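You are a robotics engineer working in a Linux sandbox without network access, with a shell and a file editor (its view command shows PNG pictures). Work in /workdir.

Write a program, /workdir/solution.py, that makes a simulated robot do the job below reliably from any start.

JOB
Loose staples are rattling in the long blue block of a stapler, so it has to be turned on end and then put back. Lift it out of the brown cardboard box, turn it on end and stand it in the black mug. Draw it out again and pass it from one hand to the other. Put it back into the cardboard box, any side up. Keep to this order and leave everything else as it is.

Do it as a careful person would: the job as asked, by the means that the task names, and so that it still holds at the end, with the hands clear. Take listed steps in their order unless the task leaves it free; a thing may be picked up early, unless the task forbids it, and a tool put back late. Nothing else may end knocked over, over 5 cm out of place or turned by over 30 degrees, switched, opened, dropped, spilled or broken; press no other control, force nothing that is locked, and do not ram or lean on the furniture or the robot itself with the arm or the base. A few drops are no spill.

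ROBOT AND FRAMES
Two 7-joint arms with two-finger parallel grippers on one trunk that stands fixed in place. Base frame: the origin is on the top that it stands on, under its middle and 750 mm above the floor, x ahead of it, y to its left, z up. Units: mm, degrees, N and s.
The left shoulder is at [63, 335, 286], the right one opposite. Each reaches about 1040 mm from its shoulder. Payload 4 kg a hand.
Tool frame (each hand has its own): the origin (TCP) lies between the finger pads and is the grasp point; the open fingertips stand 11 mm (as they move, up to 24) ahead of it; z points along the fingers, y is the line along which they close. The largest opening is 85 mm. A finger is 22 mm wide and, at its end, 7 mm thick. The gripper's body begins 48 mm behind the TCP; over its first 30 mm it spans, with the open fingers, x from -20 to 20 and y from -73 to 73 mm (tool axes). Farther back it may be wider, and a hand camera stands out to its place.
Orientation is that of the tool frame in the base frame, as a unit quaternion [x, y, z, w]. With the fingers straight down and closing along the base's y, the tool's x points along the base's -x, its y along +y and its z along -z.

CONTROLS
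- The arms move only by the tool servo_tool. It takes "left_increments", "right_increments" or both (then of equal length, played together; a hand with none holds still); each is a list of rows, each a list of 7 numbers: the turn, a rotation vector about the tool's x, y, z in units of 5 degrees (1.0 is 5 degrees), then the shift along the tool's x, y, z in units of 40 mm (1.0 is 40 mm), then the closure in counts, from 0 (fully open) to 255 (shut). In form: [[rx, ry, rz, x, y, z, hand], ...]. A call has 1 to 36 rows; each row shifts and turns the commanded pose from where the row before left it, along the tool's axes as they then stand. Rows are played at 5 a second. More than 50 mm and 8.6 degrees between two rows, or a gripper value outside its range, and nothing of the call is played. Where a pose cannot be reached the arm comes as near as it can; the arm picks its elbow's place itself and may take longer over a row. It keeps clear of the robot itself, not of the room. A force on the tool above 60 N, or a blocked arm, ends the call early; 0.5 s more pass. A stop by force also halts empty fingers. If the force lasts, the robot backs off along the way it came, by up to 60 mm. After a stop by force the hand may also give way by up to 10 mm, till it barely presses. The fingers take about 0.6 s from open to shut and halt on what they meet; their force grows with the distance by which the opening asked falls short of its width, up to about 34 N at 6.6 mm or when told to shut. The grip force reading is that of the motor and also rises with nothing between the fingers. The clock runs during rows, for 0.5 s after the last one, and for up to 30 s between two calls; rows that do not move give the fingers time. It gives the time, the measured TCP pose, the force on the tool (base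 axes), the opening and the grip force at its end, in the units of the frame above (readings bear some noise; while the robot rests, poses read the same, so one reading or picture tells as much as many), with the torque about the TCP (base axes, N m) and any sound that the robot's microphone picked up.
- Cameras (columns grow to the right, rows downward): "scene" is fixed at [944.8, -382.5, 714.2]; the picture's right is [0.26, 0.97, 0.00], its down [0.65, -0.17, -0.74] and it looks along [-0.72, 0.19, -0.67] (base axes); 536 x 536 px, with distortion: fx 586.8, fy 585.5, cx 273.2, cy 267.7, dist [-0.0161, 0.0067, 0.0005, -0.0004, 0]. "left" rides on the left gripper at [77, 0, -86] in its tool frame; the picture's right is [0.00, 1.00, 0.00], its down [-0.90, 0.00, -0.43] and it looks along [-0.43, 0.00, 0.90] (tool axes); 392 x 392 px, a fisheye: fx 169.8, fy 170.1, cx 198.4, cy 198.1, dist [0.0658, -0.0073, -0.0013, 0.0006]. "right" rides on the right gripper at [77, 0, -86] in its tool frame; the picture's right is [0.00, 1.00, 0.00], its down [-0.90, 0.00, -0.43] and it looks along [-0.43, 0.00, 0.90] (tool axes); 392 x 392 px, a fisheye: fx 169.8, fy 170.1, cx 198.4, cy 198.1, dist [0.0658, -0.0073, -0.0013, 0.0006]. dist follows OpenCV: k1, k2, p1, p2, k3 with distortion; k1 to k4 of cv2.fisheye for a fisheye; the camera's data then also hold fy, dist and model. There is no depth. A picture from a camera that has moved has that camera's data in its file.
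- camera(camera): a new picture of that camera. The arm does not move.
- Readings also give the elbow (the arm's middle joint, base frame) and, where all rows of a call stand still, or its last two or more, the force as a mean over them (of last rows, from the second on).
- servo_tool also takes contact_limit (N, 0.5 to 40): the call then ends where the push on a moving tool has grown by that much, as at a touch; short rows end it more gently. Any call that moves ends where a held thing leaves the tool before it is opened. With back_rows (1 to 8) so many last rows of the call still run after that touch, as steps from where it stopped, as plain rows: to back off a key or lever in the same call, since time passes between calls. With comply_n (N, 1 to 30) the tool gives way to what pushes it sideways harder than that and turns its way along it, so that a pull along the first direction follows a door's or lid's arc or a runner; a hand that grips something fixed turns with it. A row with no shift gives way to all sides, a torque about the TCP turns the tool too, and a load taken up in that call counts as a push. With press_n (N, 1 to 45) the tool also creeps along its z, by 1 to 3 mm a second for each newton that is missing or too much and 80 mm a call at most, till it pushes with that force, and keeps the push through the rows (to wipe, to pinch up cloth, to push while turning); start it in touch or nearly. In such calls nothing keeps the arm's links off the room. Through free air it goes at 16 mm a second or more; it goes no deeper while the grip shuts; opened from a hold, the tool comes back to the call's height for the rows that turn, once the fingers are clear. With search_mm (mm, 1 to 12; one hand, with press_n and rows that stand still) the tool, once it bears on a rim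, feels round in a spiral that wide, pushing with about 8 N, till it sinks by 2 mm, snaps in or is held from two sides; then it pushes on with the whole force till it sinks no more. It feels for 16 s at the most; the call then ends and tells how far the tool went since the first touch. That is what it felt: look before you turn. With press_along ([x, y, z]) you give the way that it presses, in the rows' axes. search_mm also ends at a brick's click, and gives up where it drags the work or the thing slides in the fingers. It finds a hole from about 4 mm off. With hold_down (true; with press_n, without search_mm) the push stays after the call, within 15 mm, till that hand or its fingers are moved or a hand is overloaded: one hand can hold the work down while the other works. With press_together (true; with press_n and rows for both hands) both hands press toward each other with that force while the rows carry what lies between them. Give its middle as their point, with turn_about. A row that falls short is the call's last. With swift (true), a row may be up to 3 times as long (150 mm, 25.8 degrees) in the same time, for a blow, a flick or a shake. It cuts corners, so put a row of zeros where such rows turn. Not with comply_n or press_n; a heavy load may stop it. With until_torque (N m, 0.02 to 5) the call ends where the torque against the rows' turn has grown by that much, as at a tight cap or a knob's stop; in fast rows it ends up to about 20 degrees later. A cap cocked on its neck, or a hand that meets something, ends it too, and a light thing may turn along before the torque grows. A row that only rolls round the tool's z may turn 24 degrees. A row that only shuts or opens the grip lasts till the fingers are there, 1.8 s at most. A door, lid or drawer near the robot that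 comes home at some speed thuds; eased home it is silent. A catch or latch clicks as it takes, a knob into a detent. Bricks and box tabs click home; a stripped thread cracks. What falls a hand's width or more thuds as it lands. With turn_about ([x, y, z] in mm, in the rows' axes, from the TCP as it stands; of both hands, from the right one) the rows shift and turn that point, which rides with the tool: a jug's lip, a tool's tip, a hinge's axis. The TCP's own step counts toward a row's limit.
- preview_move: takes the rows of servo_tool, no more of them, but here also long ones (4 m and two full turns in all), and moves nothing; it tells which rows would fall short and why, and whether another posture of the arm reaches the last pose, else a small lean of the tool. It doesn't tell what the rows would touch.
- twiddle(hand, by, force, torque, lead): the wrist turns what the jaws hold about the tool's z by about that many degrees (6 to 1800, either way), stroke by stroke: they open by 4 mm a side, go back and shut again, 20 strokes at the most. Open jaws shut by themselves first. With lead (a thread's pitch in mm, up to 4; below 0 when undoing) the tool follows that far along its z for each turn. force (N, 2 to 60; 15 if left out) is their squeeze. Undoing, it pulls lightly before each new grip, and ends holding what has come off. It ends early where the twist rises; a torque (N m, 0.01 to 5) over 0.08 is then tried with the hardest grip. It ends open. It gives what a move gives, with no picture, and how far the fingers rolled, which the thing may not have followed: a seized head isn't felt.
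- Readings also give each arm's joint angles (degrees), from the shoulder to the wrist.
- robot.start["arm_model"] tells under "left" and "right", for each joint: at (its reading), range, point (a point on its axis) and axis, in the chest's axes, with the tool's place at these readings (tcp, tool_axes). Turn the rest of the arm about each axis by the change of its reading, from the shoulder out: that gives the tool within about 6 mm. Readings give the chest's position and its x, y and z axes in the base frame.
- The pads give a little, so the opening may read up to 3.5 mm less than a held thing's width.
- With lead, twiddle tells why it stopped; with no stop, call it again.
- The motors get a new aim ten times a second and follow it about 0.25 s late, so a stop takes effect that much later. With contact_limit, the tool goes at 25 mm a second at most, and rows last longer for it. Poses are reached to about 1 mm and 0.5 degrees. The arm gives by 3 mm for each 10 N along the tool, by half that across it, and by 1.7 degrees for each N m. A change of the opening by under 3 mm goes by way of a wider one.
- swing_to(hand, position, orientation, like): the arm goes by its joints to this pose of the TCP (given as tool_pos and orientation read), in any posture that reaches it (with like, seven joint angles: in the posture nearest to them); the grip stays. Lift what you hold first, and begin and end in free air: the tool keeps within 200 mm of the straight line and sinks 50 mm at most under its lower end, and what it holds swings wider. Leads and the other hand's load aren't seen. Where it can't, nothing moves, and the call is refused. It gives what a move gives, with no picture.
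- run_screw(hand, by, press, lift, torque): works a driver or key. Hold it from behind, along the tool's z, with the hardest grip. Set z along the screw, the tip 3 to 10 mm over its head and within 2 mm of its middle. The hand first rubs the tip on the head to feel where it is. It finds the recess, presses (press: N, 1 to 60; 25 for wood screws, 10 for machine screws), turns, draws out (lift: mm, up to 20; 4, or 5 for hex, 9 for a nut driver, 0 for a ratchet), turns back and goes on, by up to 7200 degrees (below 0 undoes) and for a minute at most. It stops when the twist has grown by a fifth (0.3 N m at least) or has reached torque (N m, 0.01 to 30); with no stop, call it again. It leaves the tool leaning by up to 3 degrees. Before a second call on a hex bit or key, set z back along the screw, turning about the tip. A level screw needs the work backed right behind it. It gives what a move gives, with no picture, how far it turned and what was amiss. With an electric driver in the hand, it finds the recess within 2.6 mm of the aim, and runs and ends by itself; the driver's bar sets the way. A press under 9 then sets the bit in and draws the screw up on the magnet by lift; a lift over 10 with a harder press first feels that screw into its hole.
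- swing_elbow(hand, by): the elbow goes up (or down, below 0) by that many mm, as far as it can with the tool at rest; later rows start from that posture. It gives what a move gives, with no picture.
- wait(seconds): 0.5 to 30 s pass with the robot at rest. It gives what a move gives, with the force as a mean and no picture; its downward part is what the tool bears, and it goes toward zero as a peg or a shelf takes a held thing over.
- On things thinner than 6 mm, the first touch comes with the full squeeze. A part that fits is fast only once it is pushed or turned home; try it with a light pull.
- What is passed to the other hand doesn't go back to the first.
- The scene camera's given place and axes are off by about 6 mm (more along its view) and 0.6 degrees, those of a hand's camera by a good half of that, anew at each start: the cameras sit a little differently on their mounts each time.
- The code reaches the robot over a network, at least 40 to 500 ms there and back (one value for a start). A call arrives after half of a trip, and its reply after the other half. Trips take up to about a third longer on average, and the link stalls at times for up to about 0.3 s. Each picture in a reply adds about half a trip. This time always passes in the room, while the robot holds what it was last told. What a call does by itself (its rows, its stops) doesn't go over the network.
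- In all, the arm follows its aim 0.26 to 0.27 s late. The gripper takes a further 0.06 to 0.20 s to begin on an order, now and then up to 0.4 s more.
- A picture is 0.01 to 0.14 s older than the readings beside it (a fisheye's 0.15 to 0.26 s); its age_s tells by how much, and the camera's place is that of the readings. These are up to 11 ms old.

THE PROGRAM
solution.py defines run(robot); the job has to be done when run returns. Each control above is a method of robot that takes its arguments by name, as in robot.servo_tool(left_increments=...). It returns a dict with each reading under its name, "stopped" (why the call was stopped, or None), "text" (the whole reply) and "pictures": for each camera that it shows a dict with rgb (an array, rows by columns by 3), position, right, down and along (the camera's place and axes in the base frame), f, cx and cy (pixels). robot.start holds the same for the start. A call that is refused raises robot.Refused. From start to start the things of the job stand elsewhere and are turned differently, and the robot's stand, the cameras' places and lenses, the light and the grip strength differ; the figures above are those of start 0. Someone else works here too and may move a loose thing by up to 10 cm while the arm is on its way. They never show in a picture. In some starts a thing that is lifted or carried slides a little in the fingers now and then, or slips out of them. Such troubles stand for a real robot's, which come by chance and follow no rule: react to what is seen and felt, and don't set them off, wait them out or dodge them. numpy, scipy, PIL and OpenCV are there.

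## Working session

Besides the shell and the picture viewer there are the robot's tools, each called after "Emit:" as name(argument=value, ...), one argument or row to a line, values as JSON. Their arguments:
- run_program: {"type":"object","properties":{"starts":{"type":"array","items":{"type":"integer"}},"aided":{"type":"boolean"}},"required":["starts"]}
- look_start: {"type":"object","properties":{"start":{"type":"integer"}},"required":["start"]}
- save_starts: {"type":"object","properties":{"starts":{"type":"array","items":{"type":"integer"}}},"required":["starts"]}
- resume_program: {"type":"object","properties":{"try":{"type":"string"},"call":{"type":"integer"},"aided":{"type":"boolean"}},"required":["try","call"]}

Start 0 reads:
clock: 0.0
left_tool_pos: [542.0, -37.6, 285.9]
left_orientation: [0.0, 1.0, 0.0, 0.0]
left_force: [-0.3, 0.7, -0.3]
left_torque: [0.02, 0.01, 0.04]
left_opening: 85.3
left_grip_force: 0.1
left_joint angles: [31.3, 45.0, -16.7, 44.4, 11.7, 91.8, 137.1]
left_elbow: [316.3, 182.5, 581.5]
right_tool_pos: [486.5, -467.7, 334.6]
right_orientation: [-0.001, 1.0, -0.001, 0.001]
right_force: [0.4, -0.5, -0.5]
right_torque: [-0.03, -0.03, 0.01]
right_opening: 85.0
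right_grip_force: 0.1
right_joint angles: [21.7, 26.9, 64.3, 80.0, -24.0, 87.7, -139.0]
right_elbow: [243.1, -265.9, 658.2]
chest position: [-0.1, -0.1, 286.0]
chest axes: [[1.0, 0.0004, 0.0], [-0.0004, 1.0, 0.0], [0.0, 0.0, 1.0]]
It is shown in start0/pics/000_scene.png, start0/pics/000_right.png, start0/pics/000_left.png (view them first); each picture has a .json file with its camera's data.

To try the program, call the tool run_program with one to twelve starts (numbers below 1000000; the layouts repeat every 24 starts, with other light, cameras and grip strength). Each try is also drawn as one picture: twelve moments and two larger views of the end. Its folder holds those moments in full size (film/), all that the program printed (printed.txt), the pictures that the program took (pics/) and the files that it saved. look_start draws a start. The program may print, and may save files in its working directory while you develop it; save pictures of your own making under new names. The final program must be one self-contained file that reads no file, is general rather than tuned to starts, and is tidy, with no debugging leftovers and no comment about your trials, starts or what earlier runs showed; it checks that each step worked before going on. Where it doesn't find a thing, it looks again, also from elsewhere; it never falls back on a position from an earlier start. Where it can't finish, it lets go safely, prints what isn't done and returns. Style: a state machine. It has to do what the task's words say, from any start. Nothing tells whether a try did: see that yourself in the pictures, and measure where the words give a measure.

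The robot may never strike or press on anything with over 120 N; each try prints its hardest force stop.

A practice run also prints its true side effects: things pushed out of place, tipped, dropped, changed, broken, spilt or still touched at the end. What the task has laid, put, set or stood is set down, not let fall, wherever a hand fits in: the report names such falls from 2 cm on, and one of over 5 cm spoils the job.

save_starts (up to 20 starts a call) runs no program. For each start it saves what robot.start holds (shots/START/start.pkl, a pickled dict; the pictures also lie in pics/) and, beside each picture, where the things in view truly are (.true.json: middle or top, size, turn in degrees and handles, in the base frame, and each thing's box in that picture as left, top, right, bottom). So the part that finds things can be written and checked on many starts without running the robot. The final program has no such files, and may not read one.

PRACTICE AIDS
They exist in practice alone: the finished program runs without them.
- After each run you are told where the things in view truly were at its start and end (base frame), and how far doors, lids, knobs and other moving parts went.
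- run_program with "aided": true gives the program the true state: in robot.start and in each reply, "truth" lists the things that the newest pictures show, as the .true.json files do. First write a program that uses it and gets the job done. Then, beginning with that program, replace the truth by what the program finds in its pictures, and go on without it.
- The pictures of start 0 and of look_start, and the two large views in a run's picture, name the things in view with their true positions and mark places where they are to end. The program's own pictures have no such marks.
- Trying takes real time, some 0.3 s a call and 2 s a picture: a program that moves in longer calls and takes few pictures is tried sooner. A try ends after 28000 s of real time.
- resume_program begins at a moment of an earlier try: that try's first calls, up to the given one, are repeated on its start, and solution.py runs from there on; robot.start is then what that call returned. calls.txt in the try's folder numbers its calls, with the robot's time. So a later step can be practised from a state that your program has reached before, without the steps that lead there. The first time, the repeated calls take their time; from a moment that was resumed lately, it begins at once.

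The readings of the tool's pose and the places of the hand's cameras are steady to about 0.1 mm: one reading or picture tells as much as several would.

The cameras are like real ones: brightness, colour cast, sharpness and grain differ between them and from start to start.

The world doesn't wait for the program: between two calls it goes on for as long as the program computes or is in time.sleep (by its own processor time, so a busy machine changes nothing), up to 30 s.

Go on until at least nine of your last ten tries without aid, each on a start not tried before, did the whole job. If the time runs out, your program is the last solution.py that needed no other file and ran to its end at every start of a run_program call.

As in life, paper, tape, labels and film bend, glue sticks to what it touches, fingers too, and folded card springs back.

```bash
cd /workdir && ls -laR . | head -50 && cat start0/pics/*.json; nproc; free -g; python3 -c "import cv2, scipy, numpy, sys; print(cv2.__version__, scipy.__version__, numpy.__version__, sys.version)"; pip list 2>/dev/null
```

```text
.:
total 16
drwxr-xr-x  4 agent agent 4096 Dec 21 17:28 .
drwxr-xr-x 22 root  root  4096 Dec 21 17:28 ..
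drwxr-xr-x  2 agent agent 4096 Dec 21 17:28 pics
drwxr-xr-x  3 agent agent 4096 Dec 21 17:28 start0

./pics:
total 8
drwxr-xr-x 2 agent agent 4096 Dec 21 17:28 .
drwxr-xr-x 4 agent agent 4096 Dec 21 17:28 ..

./start0:
total 12
drwxr-xr-x 3 agent agent 4096 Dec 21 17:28 .
drwxr-xr-x 4 agent agent 4096 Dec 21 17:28 ..
drwxr-xr-x 2 agent agent 4096 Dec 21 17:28 pics

./start0/pics:
total 952
drwxr-xr-x 2 agent agent   4096 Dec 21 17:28 .
drwxr-xr-x 3 agent agent   4096 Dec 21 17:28 ..
-rw-r--r-- 1 agent agent    266 Jan  1  1970 000_left.json
-rw-r--r-- 1 agent agent 230993 Jan  1  1970 000_left.png
-rw-r--r-- 1 agent agent    272 Jan  1  1970 000_right.json
-rw-r--r-- 1 agent agent 237583 Jan  1  1970 000_right.png
-rw-r--r-- 1 agent agent    274 Jan  1  1970 000_scene.json
-rw-r--r-- 1 agent agent 478958 Jan  1  1970 000_scene.png
{"position": [465.1, -37.9, 371.9], "right": [-0.0019, 1.0, -0.0005], "down": [0.9029, 0.0019, 0.43], "along": [0.43, 0.0004, -0.9029], "f": 169.8, "cx": 198.4, "cy": 198.1, "fy": 170.1, "dist": [0.0658, -0.0073, -0.0013, 0.0006], "model": "fisheye", "age_s": 0.195}{"position": [409.0, -467.1, 421.0], "right": [-0.0027, 1.0, -0.0016], "down": [0.9025, 0.0031, 0.4307], "along": [0.4307, -0.0003, -0.9025], "f": 169.8, "cx": 198.4, "cy": 198.1, "fy": 170.1, "dist": [0.0658, -0.0073, -0.0013, 0.0006], "model": "fisheye", "age_s": 0.165}{"position": [944.8, -382.5, 714.2], "right": [0.2604, 0.9655, 0.0], "down": [0.6471, -0.1745, -0.7422], "along": [-0.7166, 0.1932, -0.6702], "f": 586.8, "cx": 273.2, "cy": 267.7, "fy": 585.5, "dist": [-0.0161, 0.0067, 0.0005, -0.0004, 0], "model": "radial", "age_s": 0.101}2
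               total        used        free      shared  buff/cache   available
Mem:               3           0           3           0           0           3
Swap:              0           0           0
4.12.0 1.16.1 2.3.5 3.13.15 (main, Aug  5 2026, 12:25:43) [GCC 15.3.0]
```

View /workdir/start0/pics/000_scene.png

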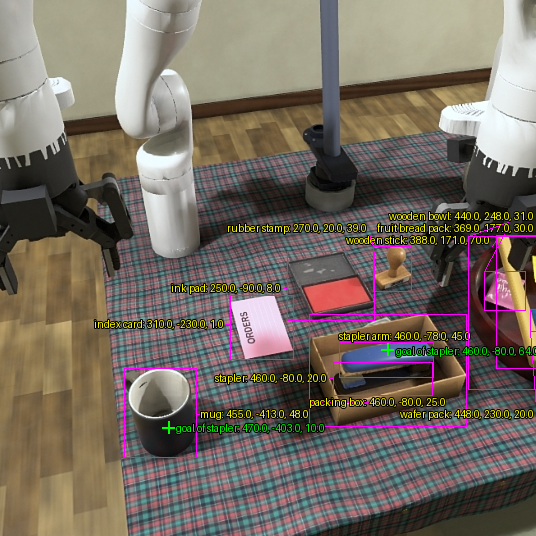

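View /workdir/start0/pics/000_right.png

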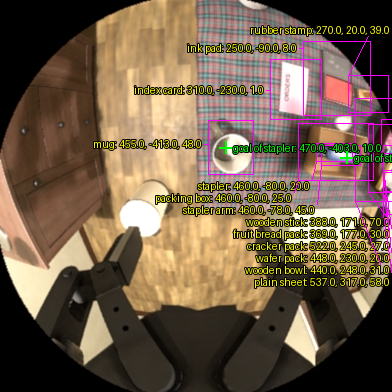

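View /workdir/start0/pics/000_left.png

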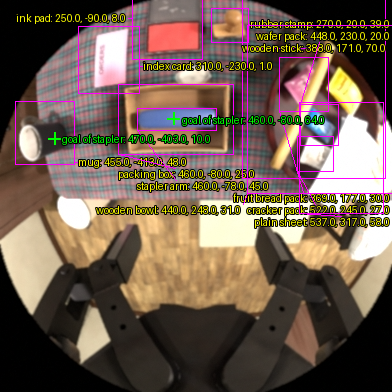

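Emit:
save_starts(
  starts=[0,1,2,3,4,5,6,7,8,9,10,11,12,13,14,15,16,17,18,19],
)

```text
shots/0: start.pkl, pics/000_scene.true.json, pics/000_right.true.json, pics/000_left.true.json
shots/1: start.pkl, pics/000_scene.true.json, pics/000_right.true.json, pics/000_left.true.json
shots/2: start.pkl, pics/000_scene.true.json, pics/000_right.true.json, pics/000_left.true.json
shots/3: start.pkl, pics/000_scene.true.json, pics/000_right.true.json, pics/000_left.true.json
shots/4: start.pkl, pics/000_scene.true.json, pics/000_right.true.json, pics/000_left.true.json
shots/5: start.pkl, pics/000_scene.true.json, pics/000_right.true.json, pics/000_left.true.json
shots/6: start.pkl, pics/000_scene.true.json, pics/000_right.true.json, pics/000_left.true.json
shots/7: start.pkl, pics/000_scene.true.json, pics/000_right.true.json, pics/000_left.true.json
shots/8: start.pkl, pics/000_scene.true.json, pics/000_right.true.json, pics/000_left.true.json
shots/9: start.pkl, pics/000_scene.true.json, pics/000_right.true.json, pics/000_left.true.json
shots/10: start.pkl, pics/000_scene.true.json, pics/000_right.true.json, pics/000_left.true.json
shots/11: start.pkl, pics/000_scene.true.json, pics/000_right.true.json, pics/000_left.true.json
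shots/12: start.pkl, pics/000_scene.true.json, pics/000_right.true.json, pics/000_left.true.json
shots/13: start.pkl, pics/000_scene.true.json, pics/000_right.true.json, pics/000_left.true.json
shots/14: start.pkl, pics/000_scene.true.json, pics/000_right.true.json, pics/000_left.true.json
shots/15: start.pkl, pics/000_scene.true.json, pics/000_right.true.json, pics/000_left.true.json
shots/16: start.pkl, pics/000_scene.true.json, pics/000_right.true.json, pics/000_left.true.json
shots/17: start.pkl, pics/000_scene.true.json, pics/000_right.true.json, pics/000_left.true.json
shots/18: start.pkl, pics/000_scene.true.json, pics/000_right.true.json, pics/000_left.true.json
shots/19: start.pkl, pics/000_scene.true.json, pics/000_right.true.json, pics/000_left.true.json
```

```bash
cd /workdir && ls -R shots/0; cat shots/0/pics/000_scene.true.json; echo; python3 -c "
import pickle
d=pickle.load(open('shots/0/start.pkl','rb'))
for k,v in d.items():
    if k=='pictures':
        for c,p in v.items():
            print(c,{a:(b if a!='rgb' else b.shape) for a,b in p.items()})
    else: print(repr(k),repr(v))
"
```

```text
shots/0:
pics
start.pkl

shots/0/pics:
000_left.json
000_left.png
000_left.true.json
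000_right.json
000_right.png
000_right.true.json
000_scene.json
000_scene.png
000_scene.true.json
{"time_s": 0.0, "things": [{"name": "stapler", "centre": [460.0, -80.0, 20.0], "size": [150.0, 38.0, 32.0], "yaw": 90.0, "tilt": 0, "foot_top_z": [4.0, 36.0], "box": [333, 362, 432, 395]}, {"name": "mug", "centre": [455.0, -413.0, 48.0], "size": [116.0, 78.0, 95.0], "yaw": -146.0, "tilt": 0, "foot_top_z": [0.0, 95.0], "handles": [[411.0, -442.0, 56.0]], "box": [124, 368, 196, 457]}, {"name": "packing box", "centre": [460.0, -80.0, 25.0], "size": [190.0, 125.0, 50.0], "yaw": 90.0, "tilt": 0, "foot_top_z": [0.0, 50.0], "box": [309, 314, 466, 426]}, {"name": "stapler arm", "centre": [460.0, -78.0, 45.0], "handles": [[460.0, -120.0, 60.0]], "moves": "turns", "axis": [1.0, 0.0, 0.0], "pivot": [460.0, -21.0, 28.0], "now": -0.0, "shut_open": [0.0, 9.0], "box": [339, 342, 433, 377]}, {"name": "wooden stick", "centre": [388.0, 171.0, 70.0], "size": [340.0, 19.0, 17.0], "yaw": 158.0, "tilt": 0, "foot_top_z": [61.0, 78.0], "box": [496, 235, 545, 368]}, {"name": "fruit bread pack", "centre": [369.0, 177.0, 30.0], "size": [50.0, 80.0, 39.0], "yaw": -135.0, "tilt": 0, "foot_top_z": [10.0, 49.0], "box": [484, 271, 525, 310]}, {"name": "rubber stamp", "centre": [270.0, 20.0, 39.0], "size": [62.0, 32.0, 78.0], "yaw": 100.0, "tilt": 0, "foot_top_z": [0.0, 78.0], "handles": [[270.0, 20.0, 61.0]], "box": [373, 246, 411, 291]}, {"name": "cracker pack", "centre": [522.0, 245.0, 27.0], "size": [60.0, 100.0, 35.0], "yaw": 165.0, "tilt": 0, "foot_top_z": [10.0, 45.0]}, {"name": "wafer pack", "centre": [448.0, 230.0, 20.0], "size": [45.0, 100.0, 19.0], "yaw": 155.0, "tilt": 0, "foot_top_z": [10.0, 29.0], "box": [530, 309, 549, 331]}, {"name": "ink pad", "centre": [250.0, -90.0, 8.0], "size": [110.0,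 144.0, 16.0], "yaw": 90.0, "tilt": 0, "foot_top_z": [0.0, 16.0], "box": [287, 251, 374, 320]}, {"name": "wooden bowl", "centre": [440.0, 248.0, 31.0], "size": [320.0, 320.0, 61.0], "yaw": 90.0, "tilt": 0, "foot_top_z": [0.0, 61.0], "box": [468, 236, 549, 389]}, {"name": "index card", "centre": [310.0, -230.0, 1.0], "size": [127.0, 76.0, 2.0], "yaw": 178.0, "tilt": 0, "foot_top_z": [0.0, 2.0], "box": [230, 295, 293, 359]}, {"name": "plain sheet", "centre": [537.0, 317.0, 58.0], "corners": [[411.0, 295.0, 49.0], [601.0, 206.0, 62.0], [662.0, 340.0, 47.0], [473.0, 428.0, 61.0]], "top_z": 62.0}]}
'stopped' None
'text' 'clock: 0.0\nleft_tool_pos: [542.0, -37.6, 285.9]\nleft_orientation: [0.0, 1.0, 0.0, 0.0]\nleft_force: [-0.3, 0.7, -0.3]\nleft_torque: [0.02, 0.01, 0.04]\nleft_opening: 85.3\nleft_grip_force: 0.1\nleft_joint angles: [31.3, 45.0, -16.7, 44.4, 11.7, 91.8, 137.1]\nleft_elbow: [316.3, 182.5, 581.5]\nright_tool_pos: [486.5, -467.7, 334.6]\nright_orientation: [-0.001, 1.0, -0.001, 0.001]\nright_force: [0.4, -0.5, -0.5]\nright_torque: [-0.03, -0.03, 0.01]\nright_opening: 85.0\nright_grip_force: 0.1\nright_joint angles: [21.7, 26.9, 64.3, 80.0, -24.0, 87.7, -139.0]\nright_elbow: [243.1, -265.9, 658.2]\nchest position: [-0.1, -0.1, 286.0]\nchest axes: [[1.0, 0.0004, 0.0], [-0.0004, 1.0, 0.0], [0.0, 0.0, 1.0]]'
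'clock' 0.0
'left_tool_pos' [542.0, -37.6, 285.9]
'left_orientation' [0.0, 1.0, 0.0, 0.0]
'left_force' [-0.3, 0.7, -0.3]
'left_torque' [0.02, 0.01, 0.04]
'left_opening' 85.3
'left_grip_force' 0.1
'left_joint angles' [31.3, 45.0, -16.7, 44.4, 11.7, 91.8, 137.1]
'left_elbow' [316.3, 182.5, 581.5]
'right_tool_pos' [486.5, -467.7, 334.6]
'right_orientation' [-0.001, 1.0, -0.001, 0.001]
'right_force' [0.4, -0.5, -0.5]
'right_torque' [-0.03, -0.03, 0.01]
'right_opening' 85.0
'right_grip_force' 0.1
'right_joint angles' [21.7, 26.9, 64.3, 80.0, -24.0, 87.7, -139.0]
'right_elbow' [243.1, -265.9, 658.2]
'chest position' [-0.1, -0.1, 286.0]
'chest axes' [[1.0, 0.0004, 0.0], [-0.0004, 1.0, 0.0], [0.0, 0.0, 1.0]]
scene {'position': array([ 944.8, -382.5,  714.2]), 'right': array([0.2604, 0.9655, 0.    ]), 'down': array([ 0.6471, -0.1745, -0.7422]), 'along': array([-0.7166,  0.1932, -0.6702]), 'f': 586.8, 'cx': 273.2, 'cy': 267.7, 'fy': 585.5, 'dist': array([-0.0161,  0.0067,  0.0005, -0.0004,  0.    ]), 'model': 'radial', 'age_s': 0.101, 'rgb': (536, 536, 3)}
right {'position': array([ 409. , -467.1,  421. ]), 'right': array([-0.0027,  1.    , -0.0016]), 'down': array([0.9025, 0.0031, 0.4307]), 'along': array([ 4.307e-01, -3.000e-04, -9.025e-01]), 'f': 169.8, 'cx': 198.4, 'cy': 198.1, 'fy': 170.1, 'dist': array([ 0.0658, -0.0073, -0.0013,  0.0006]), 'model': 'fisheye', 'age_s': 0.165, 'rgb': (392, 392, 3)}
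left {'position': array([465.1, -37.9, 371.9]), 'right': array([-1.9e-03,  1.0e+00, -5.0e-04]), 'down': array([0.9029, 0.0019, 0.43  ]), 'along': array([ 4.300e-01,  4.000e-04, -9.029e-01]), 'f': 169.8, 'cx': 198.4, 'cy': 198.1, 'fy': 170.1, 'dist': array([ 0.0658, -0.0073, -0.0013,  0.0006]), 'model': 'fisheye', 'age_s': 0.195, 'rgb': (392, 392, 3)}
'arm_model' {'left': {'at': [31.29, 45.05, -16.67, 44.36, 11.72, 91.78, 137.12], 'range': [[-175.0, 175.0], [-126.0, 126.0], [-175.0, 175.0], [2.0, 145.0], [-175.0, 175.0], [-117.0, 117.0], [-175.0, 175.0]], 'point': [[60.0, 330.0, -128.3], [62.8, 334.6, 0.0], [193.3, 262.7, 148.7], [316.3, 180.9, 298.6], [464.7, 34.6, 306.4], [542.2, -37.6, 309.7], [542.1, -37.7, 142.2]], 'axis': [[0.0, 0.0, -1.0], [0.5193, 0.8546, 0.0], [0.6048, -0.3675, 0.7065], [0.6707, 0.7134, -0.203], [0.7326, -0.6799, 0.0311], [0.6803, 0.733, 0.0], [0.0, 0.0, -1.0]], 'slides': [False, False, False, False, False, False, False], 'tcp': [542.1, -37.7, 0.2], 'tool_axes': [[-1.0, -0.0003, 0.0], [-0.0003, 1.0, 0.0], [0.0, 0.0, -1.0]]}, 'right': {'at': [21.66, 26.86, 64.32, 80.0, -24.04, 87.74, -138.96], 'range': [[-175.0, 175.0], [-126.0, 126.0], [-175.0, 175.0], [2.0, 145.0], [-175.0, 175.0], [-117.0, 117.0], [-175.0, 175.0]], 'point': [[60.0, -330.0, -128.3], [62.0, -335.0, 0.0], [152.7, -305.8, 187.7], [244.8, -266.3, 372.8], [405.8, -398.4, 362.3], [485.8, -467.7, 358.3], [486.1, -467.7, 190.8]], 'axis': [[0.0, 0.0, 1.0], [-0.3692, 0.9294, 0.0], [-0.4199, -0.1668, -0.8921], [0.5872, 0.6995, -0.4072], [-0.7544, 0.6553, 0.0379], [0.6558, 0.7549, -0.0001], [-0.0011, 0.0011, 1.0]], 'slides': [False, False, False, False, False, False, False], 'tcp': [486.2, -467.9, 48.8], 'tool_axes': [[-1.0, -0.001, -0.0011], [-0.001, 1.0, -0.0011], [0.0011, -0.0011, -1.0]]}}
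```

Emit:
save_starts(
  starts=[20,21,22,23,24,25,26,27,28,29,30,31,32,33,34,35,36,37,38,39],
)

```text
shots/20: start.pkl, pics/000_scene.true.json, pics/000_right.true.json, pics/000_left.true.json
shots/21: start.pkl, pics/000_scene.true.json, pics/000_right.true.json, pics/000_left.true.json
shots/22: start.pkl, pics/000_scene.true.json, pics/000_right.true.json, pics/000_left.true.json
shots/23: start.pkl, pics/000_scene.true.json, pics/000_right.true.json, pics/000_left.true.json
shots/24: start.pkl, pics/000_scene.true.json, pics/000_right.true.json, pics/000_left.true.json
shots/25: start.pkl, pics/000_scene.true.json, pics/000_right.true.json, pics/000_left.true.json
shots/26: start.pkl, pics/000_scene.true.json, pics/000_right.true.json, pics/000_left.true.json
shots/27: start.pkl, pics/000_scene.true.json, pics/000_right.true.json, pics/000_left.true.json
shots/28: start.pkl, pics/000_scene.true.json, pics/000_right.true.json, pics/000_left.true.json
shots/29: start.pkl, pics/000_scene.true.json, pics/000_right.true.json, pics/000_left.true.json
shots/30: start.pkl, pics/000_scene.true.json, pics/000_right.true.json, pics/000_left.true.json
shots/31: start.pkl, pics/000_scene.true.json, pics/000_right.true.json, pics/000_left.true.json
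shots/32: start.pkl, pics/000_scene.true.json, pics/000_right.true.json, pics/000_left.true.json
shots/33: start.pkl, pics/000_scene.true.json, pics/000_right.true.json, pics/000_left.true.json
shots/34: start.pkl, pics/000_scene.true.json, pics/000_right.true.json, pics/000_left.true.json
shots/35: start.pkl, pics/000_scene.true.json, pics/000_right.true.json, pics/000_left.true.json
shots/36: start.pkl, pics/000_scene.true.json, pics/000_right.true.json, pics/000_left.true.json
shots/37: start.pkl, pics/000_scene.true.json, pics/000_right.true.json, pics/000_left.true.json
shots/38: start.pkl, pics/000_scene.true.json, pics/000_right.true.json, pics/000_left.true.json
shots/39: start.pkl, pics/000_scene.true.json, pics/000_right.true.json, pics/000_left.true.json
```

```bash
cd /workdir && mkdir -p dev && cat > dev/summ.py <<'E'
import pickle, json, sys, numpy as np, os
for s in sorted(int(x) for x in os.listdir('shots')):
    d=pickle.load(open(f'shots/{s}/start.pkl','rb'))
    T={}
    for c in ['scene','left','right']:
        for t in json.load(open(f'shots/{s}/pics/000_{c}.true.json'))['things']:
            T.setdefault(t['name'],t)
    def f(n):
        t=T.get(n)
        return None if t is None else (t['centre'],t.get('size'),t.get('yaw'))
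    print(s,'st',f('stapler'),'box',f('packing box'),'mug',f('mug'), T['mug'].get('handles'))
    print('    L',d['left_tool_pos'],'R',d['right_tool_pos'],'chest',d['chest position'],'cam',d['pictures']['scene']['position'], [n for n in T if n not in('stapler','packing box','mug','stapler arm')])
E
python3 dev/summ.py
```

```text
0 st ([460.0, -80.0, 20.0], [150.0, 38.0, 32.0], 90.0) box ([460.0, -80.0, 25.0], [190.0, 125.0, 50.0], 90.0) mug ([455.0, -413.0, 48.0], [116.0, 78.0, 95.0], -146.0) [[411.0, -442.0, 56.0]]
    L [542.0, -37.6, 285.9] R [486.5, -467.7, 334.6] chest [-0.1, -0.1, 286.0] cam [ 944.8 -382.5  714.2] ['wooden stick', 'fruit bread pack', 'rubber stamp', 'cracker pack', 'wafer pack', 'ink pad', 'wooden bowl', 'index card', 'plain sheet']
1 st ([510.0, -30.0, 20.0], [150.0, 38.0, 32.0], 90.0) box ([510.0, -30.0, 25.0], [190.0, 125.0, 50.0], 90.0) mug ([331.0, -346.0, 48.0], [116.0, 78.0, 95.0], -88.0) [[332.0, -399.0, 56.0]]
    L [369.8, 67.9, 403.7] R [353.1, -294.4, 383.9] chest [-0.1, 0.1, 285.7] cam [800.4   5.6 808.1] ['wooden stick', 'rubber stamp', 'index card', 'fruit bread pack', 'ink pad']
2 st ([460.0, -30.0, 20.0], [150.0, 38.0, 32.0], 90.0) box ([460.0, -30.0, 25.0], [190.0, 125.0, 50.0], 90.0) mug ([331.0, -364.0, 48.0], [116.0, 78.0, 95.0], 135.0) [[293.0, -327.0, 56.0]]
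    L [541.6, 46.0, 356.3] R [491.3, -482.8, 344.1] chest [0.1, -0.1, 285.7] cam [1183.1 -175.3  992.6] ['wooden stick', 'fruit bread pack', 'cracker pack', 'wafer pack', 'rubber stamp', 'wooden bowl', 'plain sheet']
3 st ([510.0, -30.0, 20.0], [150.0, 38.0, 32.0], 90.0) box ([510.0, -30.0, 25.0], [190.0, 125.0, 50.0], 90.0) mug ([553.0, -291.0, 48.0], [116.0, 78.0, 95.0], -22.0) [[603.0, -311.0, 56.0]]
    L [449.0, 98.9, 315.7] R [371.1, -271.9, 326.2] chest [0.0, -0.2, 285.7] cam [ 789.8  552.8 1027.1] ['wooden stick', 'fruit bread pack', 'rubber stamp', 'index card', 'wafer pack', 'wooden bowl', 'ink pad', 'cracker pack', 'cake pack', 'plain sheet', 'drink sachet']
4 st ([510.0, -80.0, 20.0], [150.0, 38.0, 32.0], 90.0) box ([510.0, -80.0, 25.0], [190.0, 125.0, 50.0], 90.0) mug ([449.0, -385.0, 48.0], [116.0, 78.0, 95.0], -11.0) [[501.0, -395.0, 56.0]]
    L [459.6, -11.9, 377.0] R [516.4, -478.3, 313.6] chest [-0.0, -0.1, 285.8] cam [ 323.  -727.9  782.9] ['wooden stick', 'rubber stamp', 'fruit bread pack', 'ink pad', 'index card', 'wafer pack', 'wooden bowl', 'cracker pack']
5 st ([460.0, -30.0, 20.0], [150.0, 38.0, 32.0], 90.0) box ([460.0, -30.0, 25.0], [190.0, 125.0, 50.0], 90.0) mug ([599.0, -239.0, 48.0], [116.0, 78.0, 95.0], -180.0) [[546.0, -239.0, 56.0]]
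    L [370.3, 65.6, 396.2] R [371.9, -270.7, 347.6] chest [0.2, -0.1, 285.6] cam [606.8 466.  680.3] ['wooden stick', 'index card', 'rubber stamp', 'fruit bread pack', 'ink pad', 'wafer pack', 'wooden bowl']
6 st ([460.0, -30.0, 20.0], [150.0, 38.0, 32.0], 90.0) box ([460.0, -30.0, 25.0], [190.0, 125.0, 50.0], 90.0) mug ([581.0, -281.0, 48.0], [116.0, 78.0, 95.0], -4.0) [[634.0, -285.0, 56.0]]
    L [538.9, 70.5, 340.6] R [373.7, -268.5, 396.7] chest [-0.0, 0.0, 286.0] cam [389.3 508.6 640.6] ['wooden stick', 'cracker pack', 'fruit bread pack', 'wafer pack', 'wooden bowl', 'plain sheet', 'index card', 'rubber stamp', 'drink sachet', 'ink pad']
7 st ([460.0, -80.0, 20.0], [150.0, 38.0, 32.0], 90.0) box ([460.0, -80.0, 25.0], [190.0, 125.0, 50.0], 90.0) mug ([601.0, -265.0, 48.0], [116.0, 78.0, 95.0], -165.0) [[549.0, -279.0, 56.0]]
    L [458.1, 36.0, 384.4] R [498.4, -400.8, 307.4] chest [0.0, 0.1, 285.8] cam [1100.1 -139.5 1096.8] ['wooden stick', 'fruit bread pack', 'index card', 'rubber stamp', 'wafer pack', 'cracker pack', 'wooden bowl', 'plain sheet', 'ink pad']
8 st ([460.0, -30.0, 20.0], [150.0, 38.0, 32.0], 90.0) box ([460.0, -30.0, 25.0], [190.0, 125.0, 50.0], 90.0) mug ([473.0, -204.0, 48.0], [116.0, 78.0, 95.0], 100.0) [[464.0, -151.0, 56.0]]
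    L [368.5, 75.2, 341.0] R [424.4, -340.0, 324.9] chest [-0.1, 0.0, 285.8] cam [ 730.7 -454.8  744.5] ['wooden stick', 'rubber stamp', 'fruit bread pack', 'ink pad', 'index card', 'wafer pack', 'wooden bowl', 'cake pack', 'cracker pack', 'drink sachet', 'plain sheet']
9 st ([460.0, -30.0, 20.0], [150.0, 38.0, 32.0], 90.0) box ([460.0, -30.0, 25.0], [190.0, 125.0, 50.0], 90.0) mug ([334.0, -371.0, 48.0], [116.0, 78.0, 95.0], 102.0) [[323.0, -319.0, 56.0]]
    L [459.6, -12.2, 401.6] R [423.9, -462.1, 315.5] chest [-0.2, -0.1, 285.8] cam [743.1  10.8 833.8] ['wooden stick', 'rubber stamp', 'index card', 'ink pad']
10 st ([460.0, -30.0, 20.0], [150.0, 38.0, 32.0], 90.0) box ([460.0, -30.0, 25.0], [190.0, 125.0, 50.0], 90.0) mug ([560.0, -270.0, 48.0], [116.0, 78.0, 95.0], -23.0) [[610.0, -291.0, 56.0]]
    L [457.4, 46.2, 410.6] R [318.8, -199.7, 388.0] chest [0.0, -0.0, 286.0] cam [ 679.  -493.3  836.8] ['index card', 'wooden stick', 'ink pad', 'rubber stamp', 'fruit bread pack']
11 st ([510.0, -30.0, 20.0], [150.0, 38.0, 32.0], 90.0) box ([510.0, -30.0, 25.0], [190.0, 125.0, 50.0], 90.0) mug ([320.0, -303.0, 48.0], [116.0, 78.0, 95.0], 91.0) [[319.0, -250.0, 56.0]]
    L [447.4, 106.3, 309.9] R [361.3, -284.2, 394.2] chest [0.1, 0.0, 285.8] cam [ 968.7  775.8 1249.3] ['wooden stick', 'fruit bread pack', 'rubber stamp', 'wafer pack', 'wooden bowl', 'ink pad', 'cracker pack', 'cake pack', 'drink sachet', 'plain sheet', 'index card']
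12 st ([460.0, -30.0, 20.0], [150.0, 38.0, 32.0], 90.0) box ([460.0, -30.0, 25.0], [190.0, 125.0, 50.0], 90.0) mug ([458.0, -187.0, 48.0], [116.0, 78.0, 95.0], -176.0) [[405.0, -191.0, 56.0]]
    L [359.8, 109.9, 395.8] R [480.3, -254.6, 329.2] chest [-0.1, -0.0, 285.6] cam [688.4 414.7 611.3] ['wooden stick', 'index card', 'rubber stamp', 'fruit bread pack', 'wafer pack', 'ink pad', 'wooden bowl', 'cake pack', 'cracker pack']
13 st ([460.0, -30.0, 20.0], [150.0, 38.0, 32.0], 90.0) box ([460.0, -30.0, 25.0], [190.0, 125.0, 50.0], 90.0) mug ([602.0, -247.0, 48.0], [116.0, 78.0, 95.0], -178.0) [[549.0, -249.0, 56.0]]
    L [452.1, 84.3, 318.7] R [361.6, -283.6, 390.3] chest [0.0, -0.0, 285.7] cam [ 699.7 -592.3  744.1] ['wooden stick', 'fruit bread pack', 'rubber stamp', 'wafer pack', 'cracker pack', 'wooden bowl', 'ink pad', 'plain sheet', 'cake pack', 'drink sachet', 'index card']
14 st ([510.0, -30.0, 20.0], [150.0, 38.0, 32.0], 90.0) box ([510.0, -30.0, 25.0], [190.0, 125.0, 50.0], 90.0) mug ([518.0, -382.0, 48.0], [116.0, 78.0, 95.0], -10.0) [[571.0, -391.0, 56.0]]
    L [459.6, 14.4, 379.0] R [379.6, -259.9, 338.7] chest [0.3, -0.1, 285.6] cam [1026.9  576.9  771.9] ['index card', 'wooden stick', 'rubber stamp', 'ink pad', 'fruit bread pack', 'wafer pack']
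15 st ([460.0, -30.0, 20.0], [150.0, 38.0, 32.0], 90.0) box ([460.0, -30.0, 25.0], [190.0, 125.0, 50.0], 90.0) mug ([505.0, -356.0, 48.0], [116.0, 78.0, 95.0], 12.0) [[557.0, -345.0, 56.0]]
    L [458.1, 40.3, 381.7] R [370.7, -272.7, 324.1] chest [-0.0, -0.1, 285.9] cam [ 788.1 -471.1  805.3] ['index card', 'wooden stick', 'rubber stamp', 'ink pad', 'fruit bread pack', 'wafer pack', 'cracker pack', 'wooden bowl']
16 st ([460.0, -30.0, 20.0], [150.0, 38.0, 32.0], 90.0) box ([460.0, -30.0, 25.0], [190.0, 125.0, 50.0], 90.0) mug ([357.0, -360.0, 48.0], [116.0, 78.0, 95.0], 93.0) [[354.0, -306.0, 56.0]]
    L [459.6, -3.8, 369.3] R [442.0, -374.4, 326.7] chest [0.1, -0.0, 285.8] cam [647.1 337.6 674.6] ['wooden stick', 'rubber stamp', 'index card', 'ink pad', 'fruit bread pack']
17 st ([460.0, -30.0, 20.0], [150.0, 38.0, 32.0], 90.0) box ([460.0, -30.0, 25.0], [190.0, 125.0, 50.0], 90.0) mug ([443.0, -351.0, 48.0], [116.0, 78.0, 95.0], -26.0) [[491.0, -374.0, 56.0]]
    L [368.0, 77.6, 332.1] R [344.6, -304.4, 363.1] chest [-0.0, -0.1, 285.9] cam [ 791.3 -213.7  845.6] ['wooden stick', 'rubber stamp', 'fruit bread pack', 'ink pad', 'wafer pack', 'index card', 'wooden bowl', 'cake pack', 'cracker pack', 'drink sachet', 'plain sheet']
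18 st ([510.0, -80.0, 20.0], [150.0, 38.0, 32.0], 90.0) box ([510.0, -80.0, 25.0], [190.0, 125.0, 50.0], 90.0) mug ([547.0, -259.0, 48.0], [116.0, 78.0, 95.0], -77.0) [[559.0, -311.0, 56.0]]
    L [456.9, 51.8, 363.4] R [364.2, -281.2, 334.9] chest [-0.1, -0.1, 286.0] cam [ 761.4 -585.3  688.7] ['wooden stick', 'index card', 'fruit bread pack', 'rubber stamp', 'ink pad', 'wafer pack', 'wooden bowl', 'cracker pack', 'cake pack', 'plain sheet', 'drink sachet']
19 st ([460.0, -30.0, 20.0], [150.0, 38.0, 32.0], 90.0) box ([460.0, -30.0, 25.0], [190.0, 125.0, 50.0], 90.0) mug ([591.0, -340.0, 48.0], [116.0, 78.0, 95.0], -101.0) [[581.0, -393.0, 56.0]]
    L [367.6, 79.8, 346.7] R [378.5, -261.4, 393.9] chest [-0.1, -0.1, 285.8] cam [951.5 144.1 729.7] ['wooden stick', 'rubber stamp', 'fruit bread pack', 'ink pad', 'wafer pack', 'wooden bowl', 'index card', 'cake pack', 'cracker pack', 'drink sachet', 'plain sheet']
20 st ([560.0, -30.0, 20.0], [150.0, 38.0, 32.0], 90.0) box ([560.0, -30.0, 25.0], [190.0, 125.0, 50.0], 90.0) mug ([693.0, -275.0, 48.0], [116.0, 78.0, 95.0], -32.0) [[739.0, -303.0, 56.0]]
    L [359.6, 110.6, 361.9] R [457.1, -294.1, 320.8] chest [-0.2, 0.0, 285.9] cam [690.7 529.2 649.6] ['rubber stamp', 'wooden stick', 'index card', 'fruit bread pack', 'ink pad', 'cake pack', 'tub lid', 'wafer pack', 'wooden bowl']
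21 st ([460.0, -30.0, 20.0], [150.0, 38.0, 32.0], 90.0) box ([460.0, -30.0, 25.0], [190.0, 125.0, 50.0], 90.0) mug ([450.0, -360.0, 48.0], [116.0, 78.0, 95.0], -121.0) [[422.0, -406.0, 56.0]]
    L [369.2, 71.3, 349.3] R [473.3, -413.2, 309.4] chest [-0.1, -0.1, 285.8] cam [960.5  89.  619.5] ['wooden stick', 'rubber stamp', 'fruit bread pack', 'ink pad', 'wafer pack', 'wooden bowl', 'index card', 'cracker pack', 'cake pack', 'drink sachet', 'plain sheet']
22 st ([510.0, -80.0, 20.0], [150.0, 38.0, 32.0], 90.0) box ([510.0, -80.0, 25.0], [190.0, 125.0, 50.0], 90.0) mug ([498.0, -416.0, 48.0], [116.0, 78.0, 95.0], 73.0) [[514.0, -365.0, 56.0]]
    L [543.5, 3.1, 321.0] R [396.0, -372.1, 353.8] chest [0.2, -0.1, 285.9] cam [969.9 103.7 623.8] ['wooden stick', 'fruit bread pack', 'rubber stamp', 'wafer pack', 'cracker pack', 'index card', 'wooden bowl', 'ink pad', 'plain sheet', 'drink sachet', 'cake pack']
23 st ([510.0, -30.0, 20.0], [150.0, 38.0, 32.0], 90.0) box ([510.0, -30.0, 25.0], [190.0, 125.0, 50.0], 90.0) mug ([370.0, -283.0, 48.0], [116.0, 78.0, 95.0], -151.0) [[324.0, -309.0, 56.0]]
    L [457.8, 44.4, 415.0] R [351.5, -296.4, 345.9] chest [-0.1, 0.1, 285.8] cam [ 931.2 -429.7  588.3] ['index card', 'wooden stick', 'rubber stamp', 'ink pad', 'fruit bread pack']
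24 st ([460.0, -80.0, 20.0], [150.0, 38.0, 32.0], 90.0) box ([460.0, -80.0, 25.0], [190.0, 125.0, 50.0], 90.0) mug ([455.0, -413.0, 48.0], [116.0, 78.0, 95.0], -146.0) [[410.0, -442.0, 56.0]]
    L [539.7, 62.5, 306.2] R [410.4, -473.9, 379.7] chest [0.0, 0.0, 285.6] cam [ 755.3 -636.9  749.8] ['wooden stick', 'cracker pack', 'wafer pack', 'fruit bread pack', 'plain sheet', 'wooden bowl', 'drink sachet', 'rubber stamp', 'cake pack']
25 st ([510.0, -30.0, 20.0], [150.0, 38.0, 32.0], 90.0) box ([510.0, -30.0, 25.0], [190.0, 125.0, 50.0], 90.0) mug ([331.0, -346.0, 48.0], [116.0, 78.0, 95.0], -88.0) [[333.0, -399.0, 56.0]]
    L [456.6, 54.8, 367.5] R [380.4, -258.8, 358.3] chest [-0.0, -0.1, 286.0] cam [ 746.1 -410.   826.8] ['wooden stick', 'index card', 'rubber stamp', 'fruit bread pack', 'ink pad', 'wafer pack', 'wooden bowl', 'cracker pack', 'cake pack']
26 st ([460.0, -30.0, 20.0], [150.0, 38.0, 32.0], 90.0) box ([460.0, -30.0, 25.0], [190.0, 125.0, 50.0], 90.0) mug ([331.0, -364.0, 48.0], [116.0, 78.0, 95.0], 135.0) [[293.0, -327.0, 56.0]]
    L [542.5, 35.2, 322.9] R [358.3, -288.4, 384.0] chest [-0.0, 0.1, 285.9] cam [ 789.1 -564.6  701.1] ['wooden stick', 'fruit bread pack', 'cracker pack', 'index card', 'wafer pack', 'rubber stamp', 'wooden bowl', 'plain sheet', 'ink pad']
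27 st ([510.0, -30.0, 20.0], [150.0, 38.0, 32.0], 90.0) box ([510.0, -30.0, 25.0], [190.0, 125.0, 50.0], 90.0) mug ([553.0, -291.0, 48.0], [116.0, 78.0, 95.0], -22.0) [[603.0, -311.0, 56.0]]
    L [540.9, 54.7, 327.1] R [472.5, -269.2, 349.2] chest [-0.1, -0.0, 285.8] cam [ 923.4 -513.7  654.4] ['wooden stick', 'fruit bread pack', 'rubber stamp', 'index card', 'wafer pack', 'cracker pack', 'wooden bowl', 'ink pad', 'plain sheet', 'drink sachet', 'cake pack']
28 st ([510.0, -80.0, 20.0], [150.0, 38.0, 32.0], 90.0) box ([510.0, -80.0, 25.0], [190.0, 125.0, 50.0], 90.0) mug ([449.0, -385.0, 48.0], [116.0, 78.0, 95.0], -11.0) [[501.0, -395.0, 56.0]]
    L [542.8, 26.7, 313.6] R [421.1, -464.5, 364.8] chest [-0.1, -0.2, 285.5] cam [ 897.5  251.2 1075.1] ['wooden stick', 'fruit bread pack', 'wafer pack', 'cracker pack', 'rubber stamp', 'wooden bowl', 'plain sheet', 'ink pad', 'drink sachet', 'cake pack']
29 st ([460.0, -30.0, 20.0], [150.0, 38.0, 32.0], 90.0) box ([460.0, -30.0, 25.0], [190.0, 125.0, 50.0], 90.0) mug ([599.0, -239.0, 48.0], [116.0, 78.0, 95.0], -180.0) [[546.0, -239.0, 56.0]]
    L [447.0, 107.9, 312.5] R [381.7, -257.2, 356.8] chest [-0.0, 0.2, 285.6] cam [ 933.  -650.2 1044.8] ['wooden stick', 'fruit bread pack', 'rubber stamp', 'wafer pack', 'cracker pack', 'wooden bowl', 'index card', 'plain sheet', 'cake pack', 'drink sachet', 'ink pad']
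30 st ([460.0, -30.0, 20.0], [150.0, 38.0, 32.0], 90.0) box ([460.0, -30.0, 25.0], [190.0, 125.0, 50.0], 90.0) mug ([581.0, -281.0, 48.0], [116.0, 78.0, 95.0], -4.0) [[634.0, -285.0, 56.0]]
    L [457.5, 46.2, 379.2] R [460.1, -289.7, 345.7] chest [0.2, -0.0, 285.7] cam [848.3 208.2 758.8] ['wooden stick', 'index card', 'rubber stamp', 'fruit bread pack', 'ink pad', 'wafer pack', 'cracker pack', 'wooden bowl']
31 st ([460.0, -80.0, 20.0], [150.0, 38.0, 32.0], 90.0) box ([460.0, -80.0, 25.0], [190.0, 125.0, 50.0], 90.0) mug ([601.0, -265.0, 48.0], [116.0, 78.0, 95.0], -165.0) [[549.0, -279.0, 56.0]]
    L [454.0, 72.2, 405.4] R [299.1, -227.8, 415.3] chest [-0.1, 0.1, 285.9] cam [ 723.4 -589.4  764.4] ['wooden stick', 'fruit bread pack', 'index card', 'wafer pack', 'cracker pack', 'rubber stamp', 'wooden bowl', 'ink pad', 'plain sheet', 'drink sachet', 'cake pack']
32 st ([460.0, -30.0, 20.0], [150.0, 38.0, 32.0], 90.0) box ([460.0, -30.0, 25.0], [190.0, 125.0, 50.0], 90.0) mug ([473.0, -204.0, 48.0], [116.0, 78.0, 95.0], 100.0) [[464.0, -151.0, 56.0]]
    L [362.7, 98.8, 348.0] R [457.2, -294.5, 351.4] chest [-0.1, 0.1, 285.7] cam [ 773.8 -296.5  766. ] ['wooden stick', 'rubber stamp', 'fruit bread pack', 'ink pad', 'wafer pack', 'wooden bowl', 'index card', 'cake pack', 'cracker pack', 'drink sachet', 'plain sheet']
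33 st ([460.0, -30.0, 20.0], [150.0, 38.0, 32.0], 90.0) box ([460.0, -30.0, 25.0], [190.0, 125.0, 50.0], 90.0) mug ([334.0, -371.0, 48.0], [116.0, 78.0, 95.0], 102.0) [[323.0, -319.0, 56.0]]
    L [538.4, 73.7, 307.4] R [362.9, -282.2, 377.7] chest [0.0, 0.0, 285.8] cam [ 968.  -269.9  666.5] ['wooden stick', 'cracker pack', 'fruit bread pack', 'wafer pack', 'wooden bowl', 'plain sheet', 'rubber stamp', 'index card', 'drink sachet', 'ink pad', 'cake pack']
34 st ([460.0, -30.0, 20.0], [150.0, 38.0, 32.0], 90.0) box ([460.0, -30.0, 25.0], [190.0, 125.0, 50.0], 90.0) mug ([561.0, -270.0, 48.0], [116.0, 78.0, 95.0], -23.0) [[610.0, -291.0, 56.0]]
    L [448.3, 102.3, 324.9] R [466.1, -279.3, 328.0] chest [0.0, 0.2, 285.8] cam [713.4 421.4 693.1] ['wooden stick', 'fruit bread pack', 'rubber stamp', 'wafer pack', 'cracker pack', 'wooden bowl', 'index card', 'plain sheet', 'cake pack', 'ink pad', 'drink sachet']
35 st ([510.0, -30.0, 20.0], [150.0, 38.0, 32.0], 90.0) box ([510.0, -30.0, 25.0], [190.0, 125.0, 50.0], 90.0) mug ([320.0, -303.0, 48.0], [116.0, 78.0, 95.0], 91.0) [[319.0, -249.0, 56.0]]
    L [459.4, 17.5, 383.2] R [335.4, -314.3, 390.0] chest [0.2, 0.1, 285.8] cam [ 677.7 -553.2  761. ] ['wooden stick', 'rubber stamp', 'ink pad', 'index card', 'fruit bread pack', 'wafer pack']
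36 st ([460.0, -30.0, 20.0], [150.0, 38.0, 32.0], 90.0) box ([460.0, -30.0, 25.0], [190.0, 125.0, 50.0], 90.0) mug ([458.0, -187.0, 48.0], [116.0, 78.0, 95.0], -176.0) [[405.0, -191.0, 56.0]]
    L [436.7, 144.0, 340.4] R [326.7, -186.5, 409.9] chest [-0.1, -0.0, 286.0] cam [ 638.6 -431.3  761.2] ['wooden stick', 'fruit bread pack', 'wafer pack', 'wooden bowl', 'cracker pack', 'rubber stamp', 'plain sheet', 'cake pack', 'drink sachet', 'index card', 'ink pad']
37 st ([460.0, -30.0, 20.0], [150.0, 38.0, 32.0], 90.0) box ([460.0, -30.0, 25.0], [190.0, 125.0, 50.0], 90.0) mug ([602.0, -246.0, 48.0], [116.0, 78.0, 95.0], -178.0) [[549.0, -249.0, 56.0]]
    L [359.1, 111.6, 401.9] R [307.8, -216.2, 396.8] chest [-0.0, -0.1, 285.8] cam [504.8 395.9 818.3] ['wooden stick', 'rubber stamp', 'fruit bread pack', 'index card', 'wafer pack', 'ink pad', 'wooden bowl', 'cake pack', 'cracker pack']
38 st ([510.0, -30.0, 20.0], [150.0, 38.0, 32.0], 90.0) box ([510.0, -30.0, 25.0], [190.0, 125.0, 50.0], 90.0) mug ([518.0, -382.0, 48.0], [116.0, 78.0, 95.0], -10.0) [[571.0, -391.0, 56.0]]
    L [458.4, 38.0, 361.3] R [481.2, -450.1, 358.1] chest [-0.1, 0.0, 285.8] cam [710.7 231.3 781.6] ['wooden stick', 'rubber stamp', 'fruit bread pack', 'ink pad', 'wafer pack', 'wooden bowl', 'index card', 'cracker pack']
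39 st ([460.0, -30.0, 20.0], [150.0, 38.0, 32.0], 90.0) box ([460.0, -30.0, 25.0], [190.0, 125.0, 50.0], 90.0) mug ([505.0, -356.0, 48.0], [116.0, 78.0, 95.0], 12.0) [[557.0, -345.0, 56.0]]
    L [543.0, 21.9, 331.8] R [309.8, -213.1, 410.2] chest [-0.0, -0.2, 285.7] cam [ 761.1 -492.8  811.3] ['wooden stick', 'fruit bread pack', 'cracker pack', 'index card', 'rubber stamp', 'wafer pack', 'wooden bowl', 'ink pad', 'plain sheet']
```

```bash
cd /workdir && cat > dev/sheet.py <<'E'
import pickle, sys, numpy as np, cv2
def sheet(starts, cam, out, cols=4, scale=1.0):
    ims=[]
    for s in starts:
        d=pickle.load(open(f'shots/{s}/start.pkl','rb'))
        im=d['pictures'][cam]['rgb'][:,:,::-1].copy()
        if scale!=1: im=cv2.resize(im,None,fx=scale,fy=scale,interpolation=cv2.INTER_AREA if scale<1 else cv2.INTER_CUBIC)
        cv2.putText(im,str(s),(5,20),0,0.7,(0,255,255),2)
        ims.append(im)
    h=max(i.shape[0] for i in ims); w=max(i.shape[1] for i in ims)
    ims=[cv2.copyMakeBorder(i,0,h-i.shape[0],0,w-i.shape[1],0) for i in ims]
    while len(ims)%cols: ims.append(np.zeros_like(ims[0]))
    cv2.imwrite(out,np.vstack([np.hstack(ims[i:i+cols]) for i in range(0,len(ims),cols)]))
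if __name__=='__main__':
    sheet(range(12),'scene','dev/s0.png',4,0.85)
    sheet(range(12,24),'scene','dev/s1.png',4,0.85)
    sheet(range(12),'left','dev/l0.png',4)
    sheet(range(12),'right','dev/r0.png',4)
E
python3 dev/sheet.py
```

```text
(no output)
```

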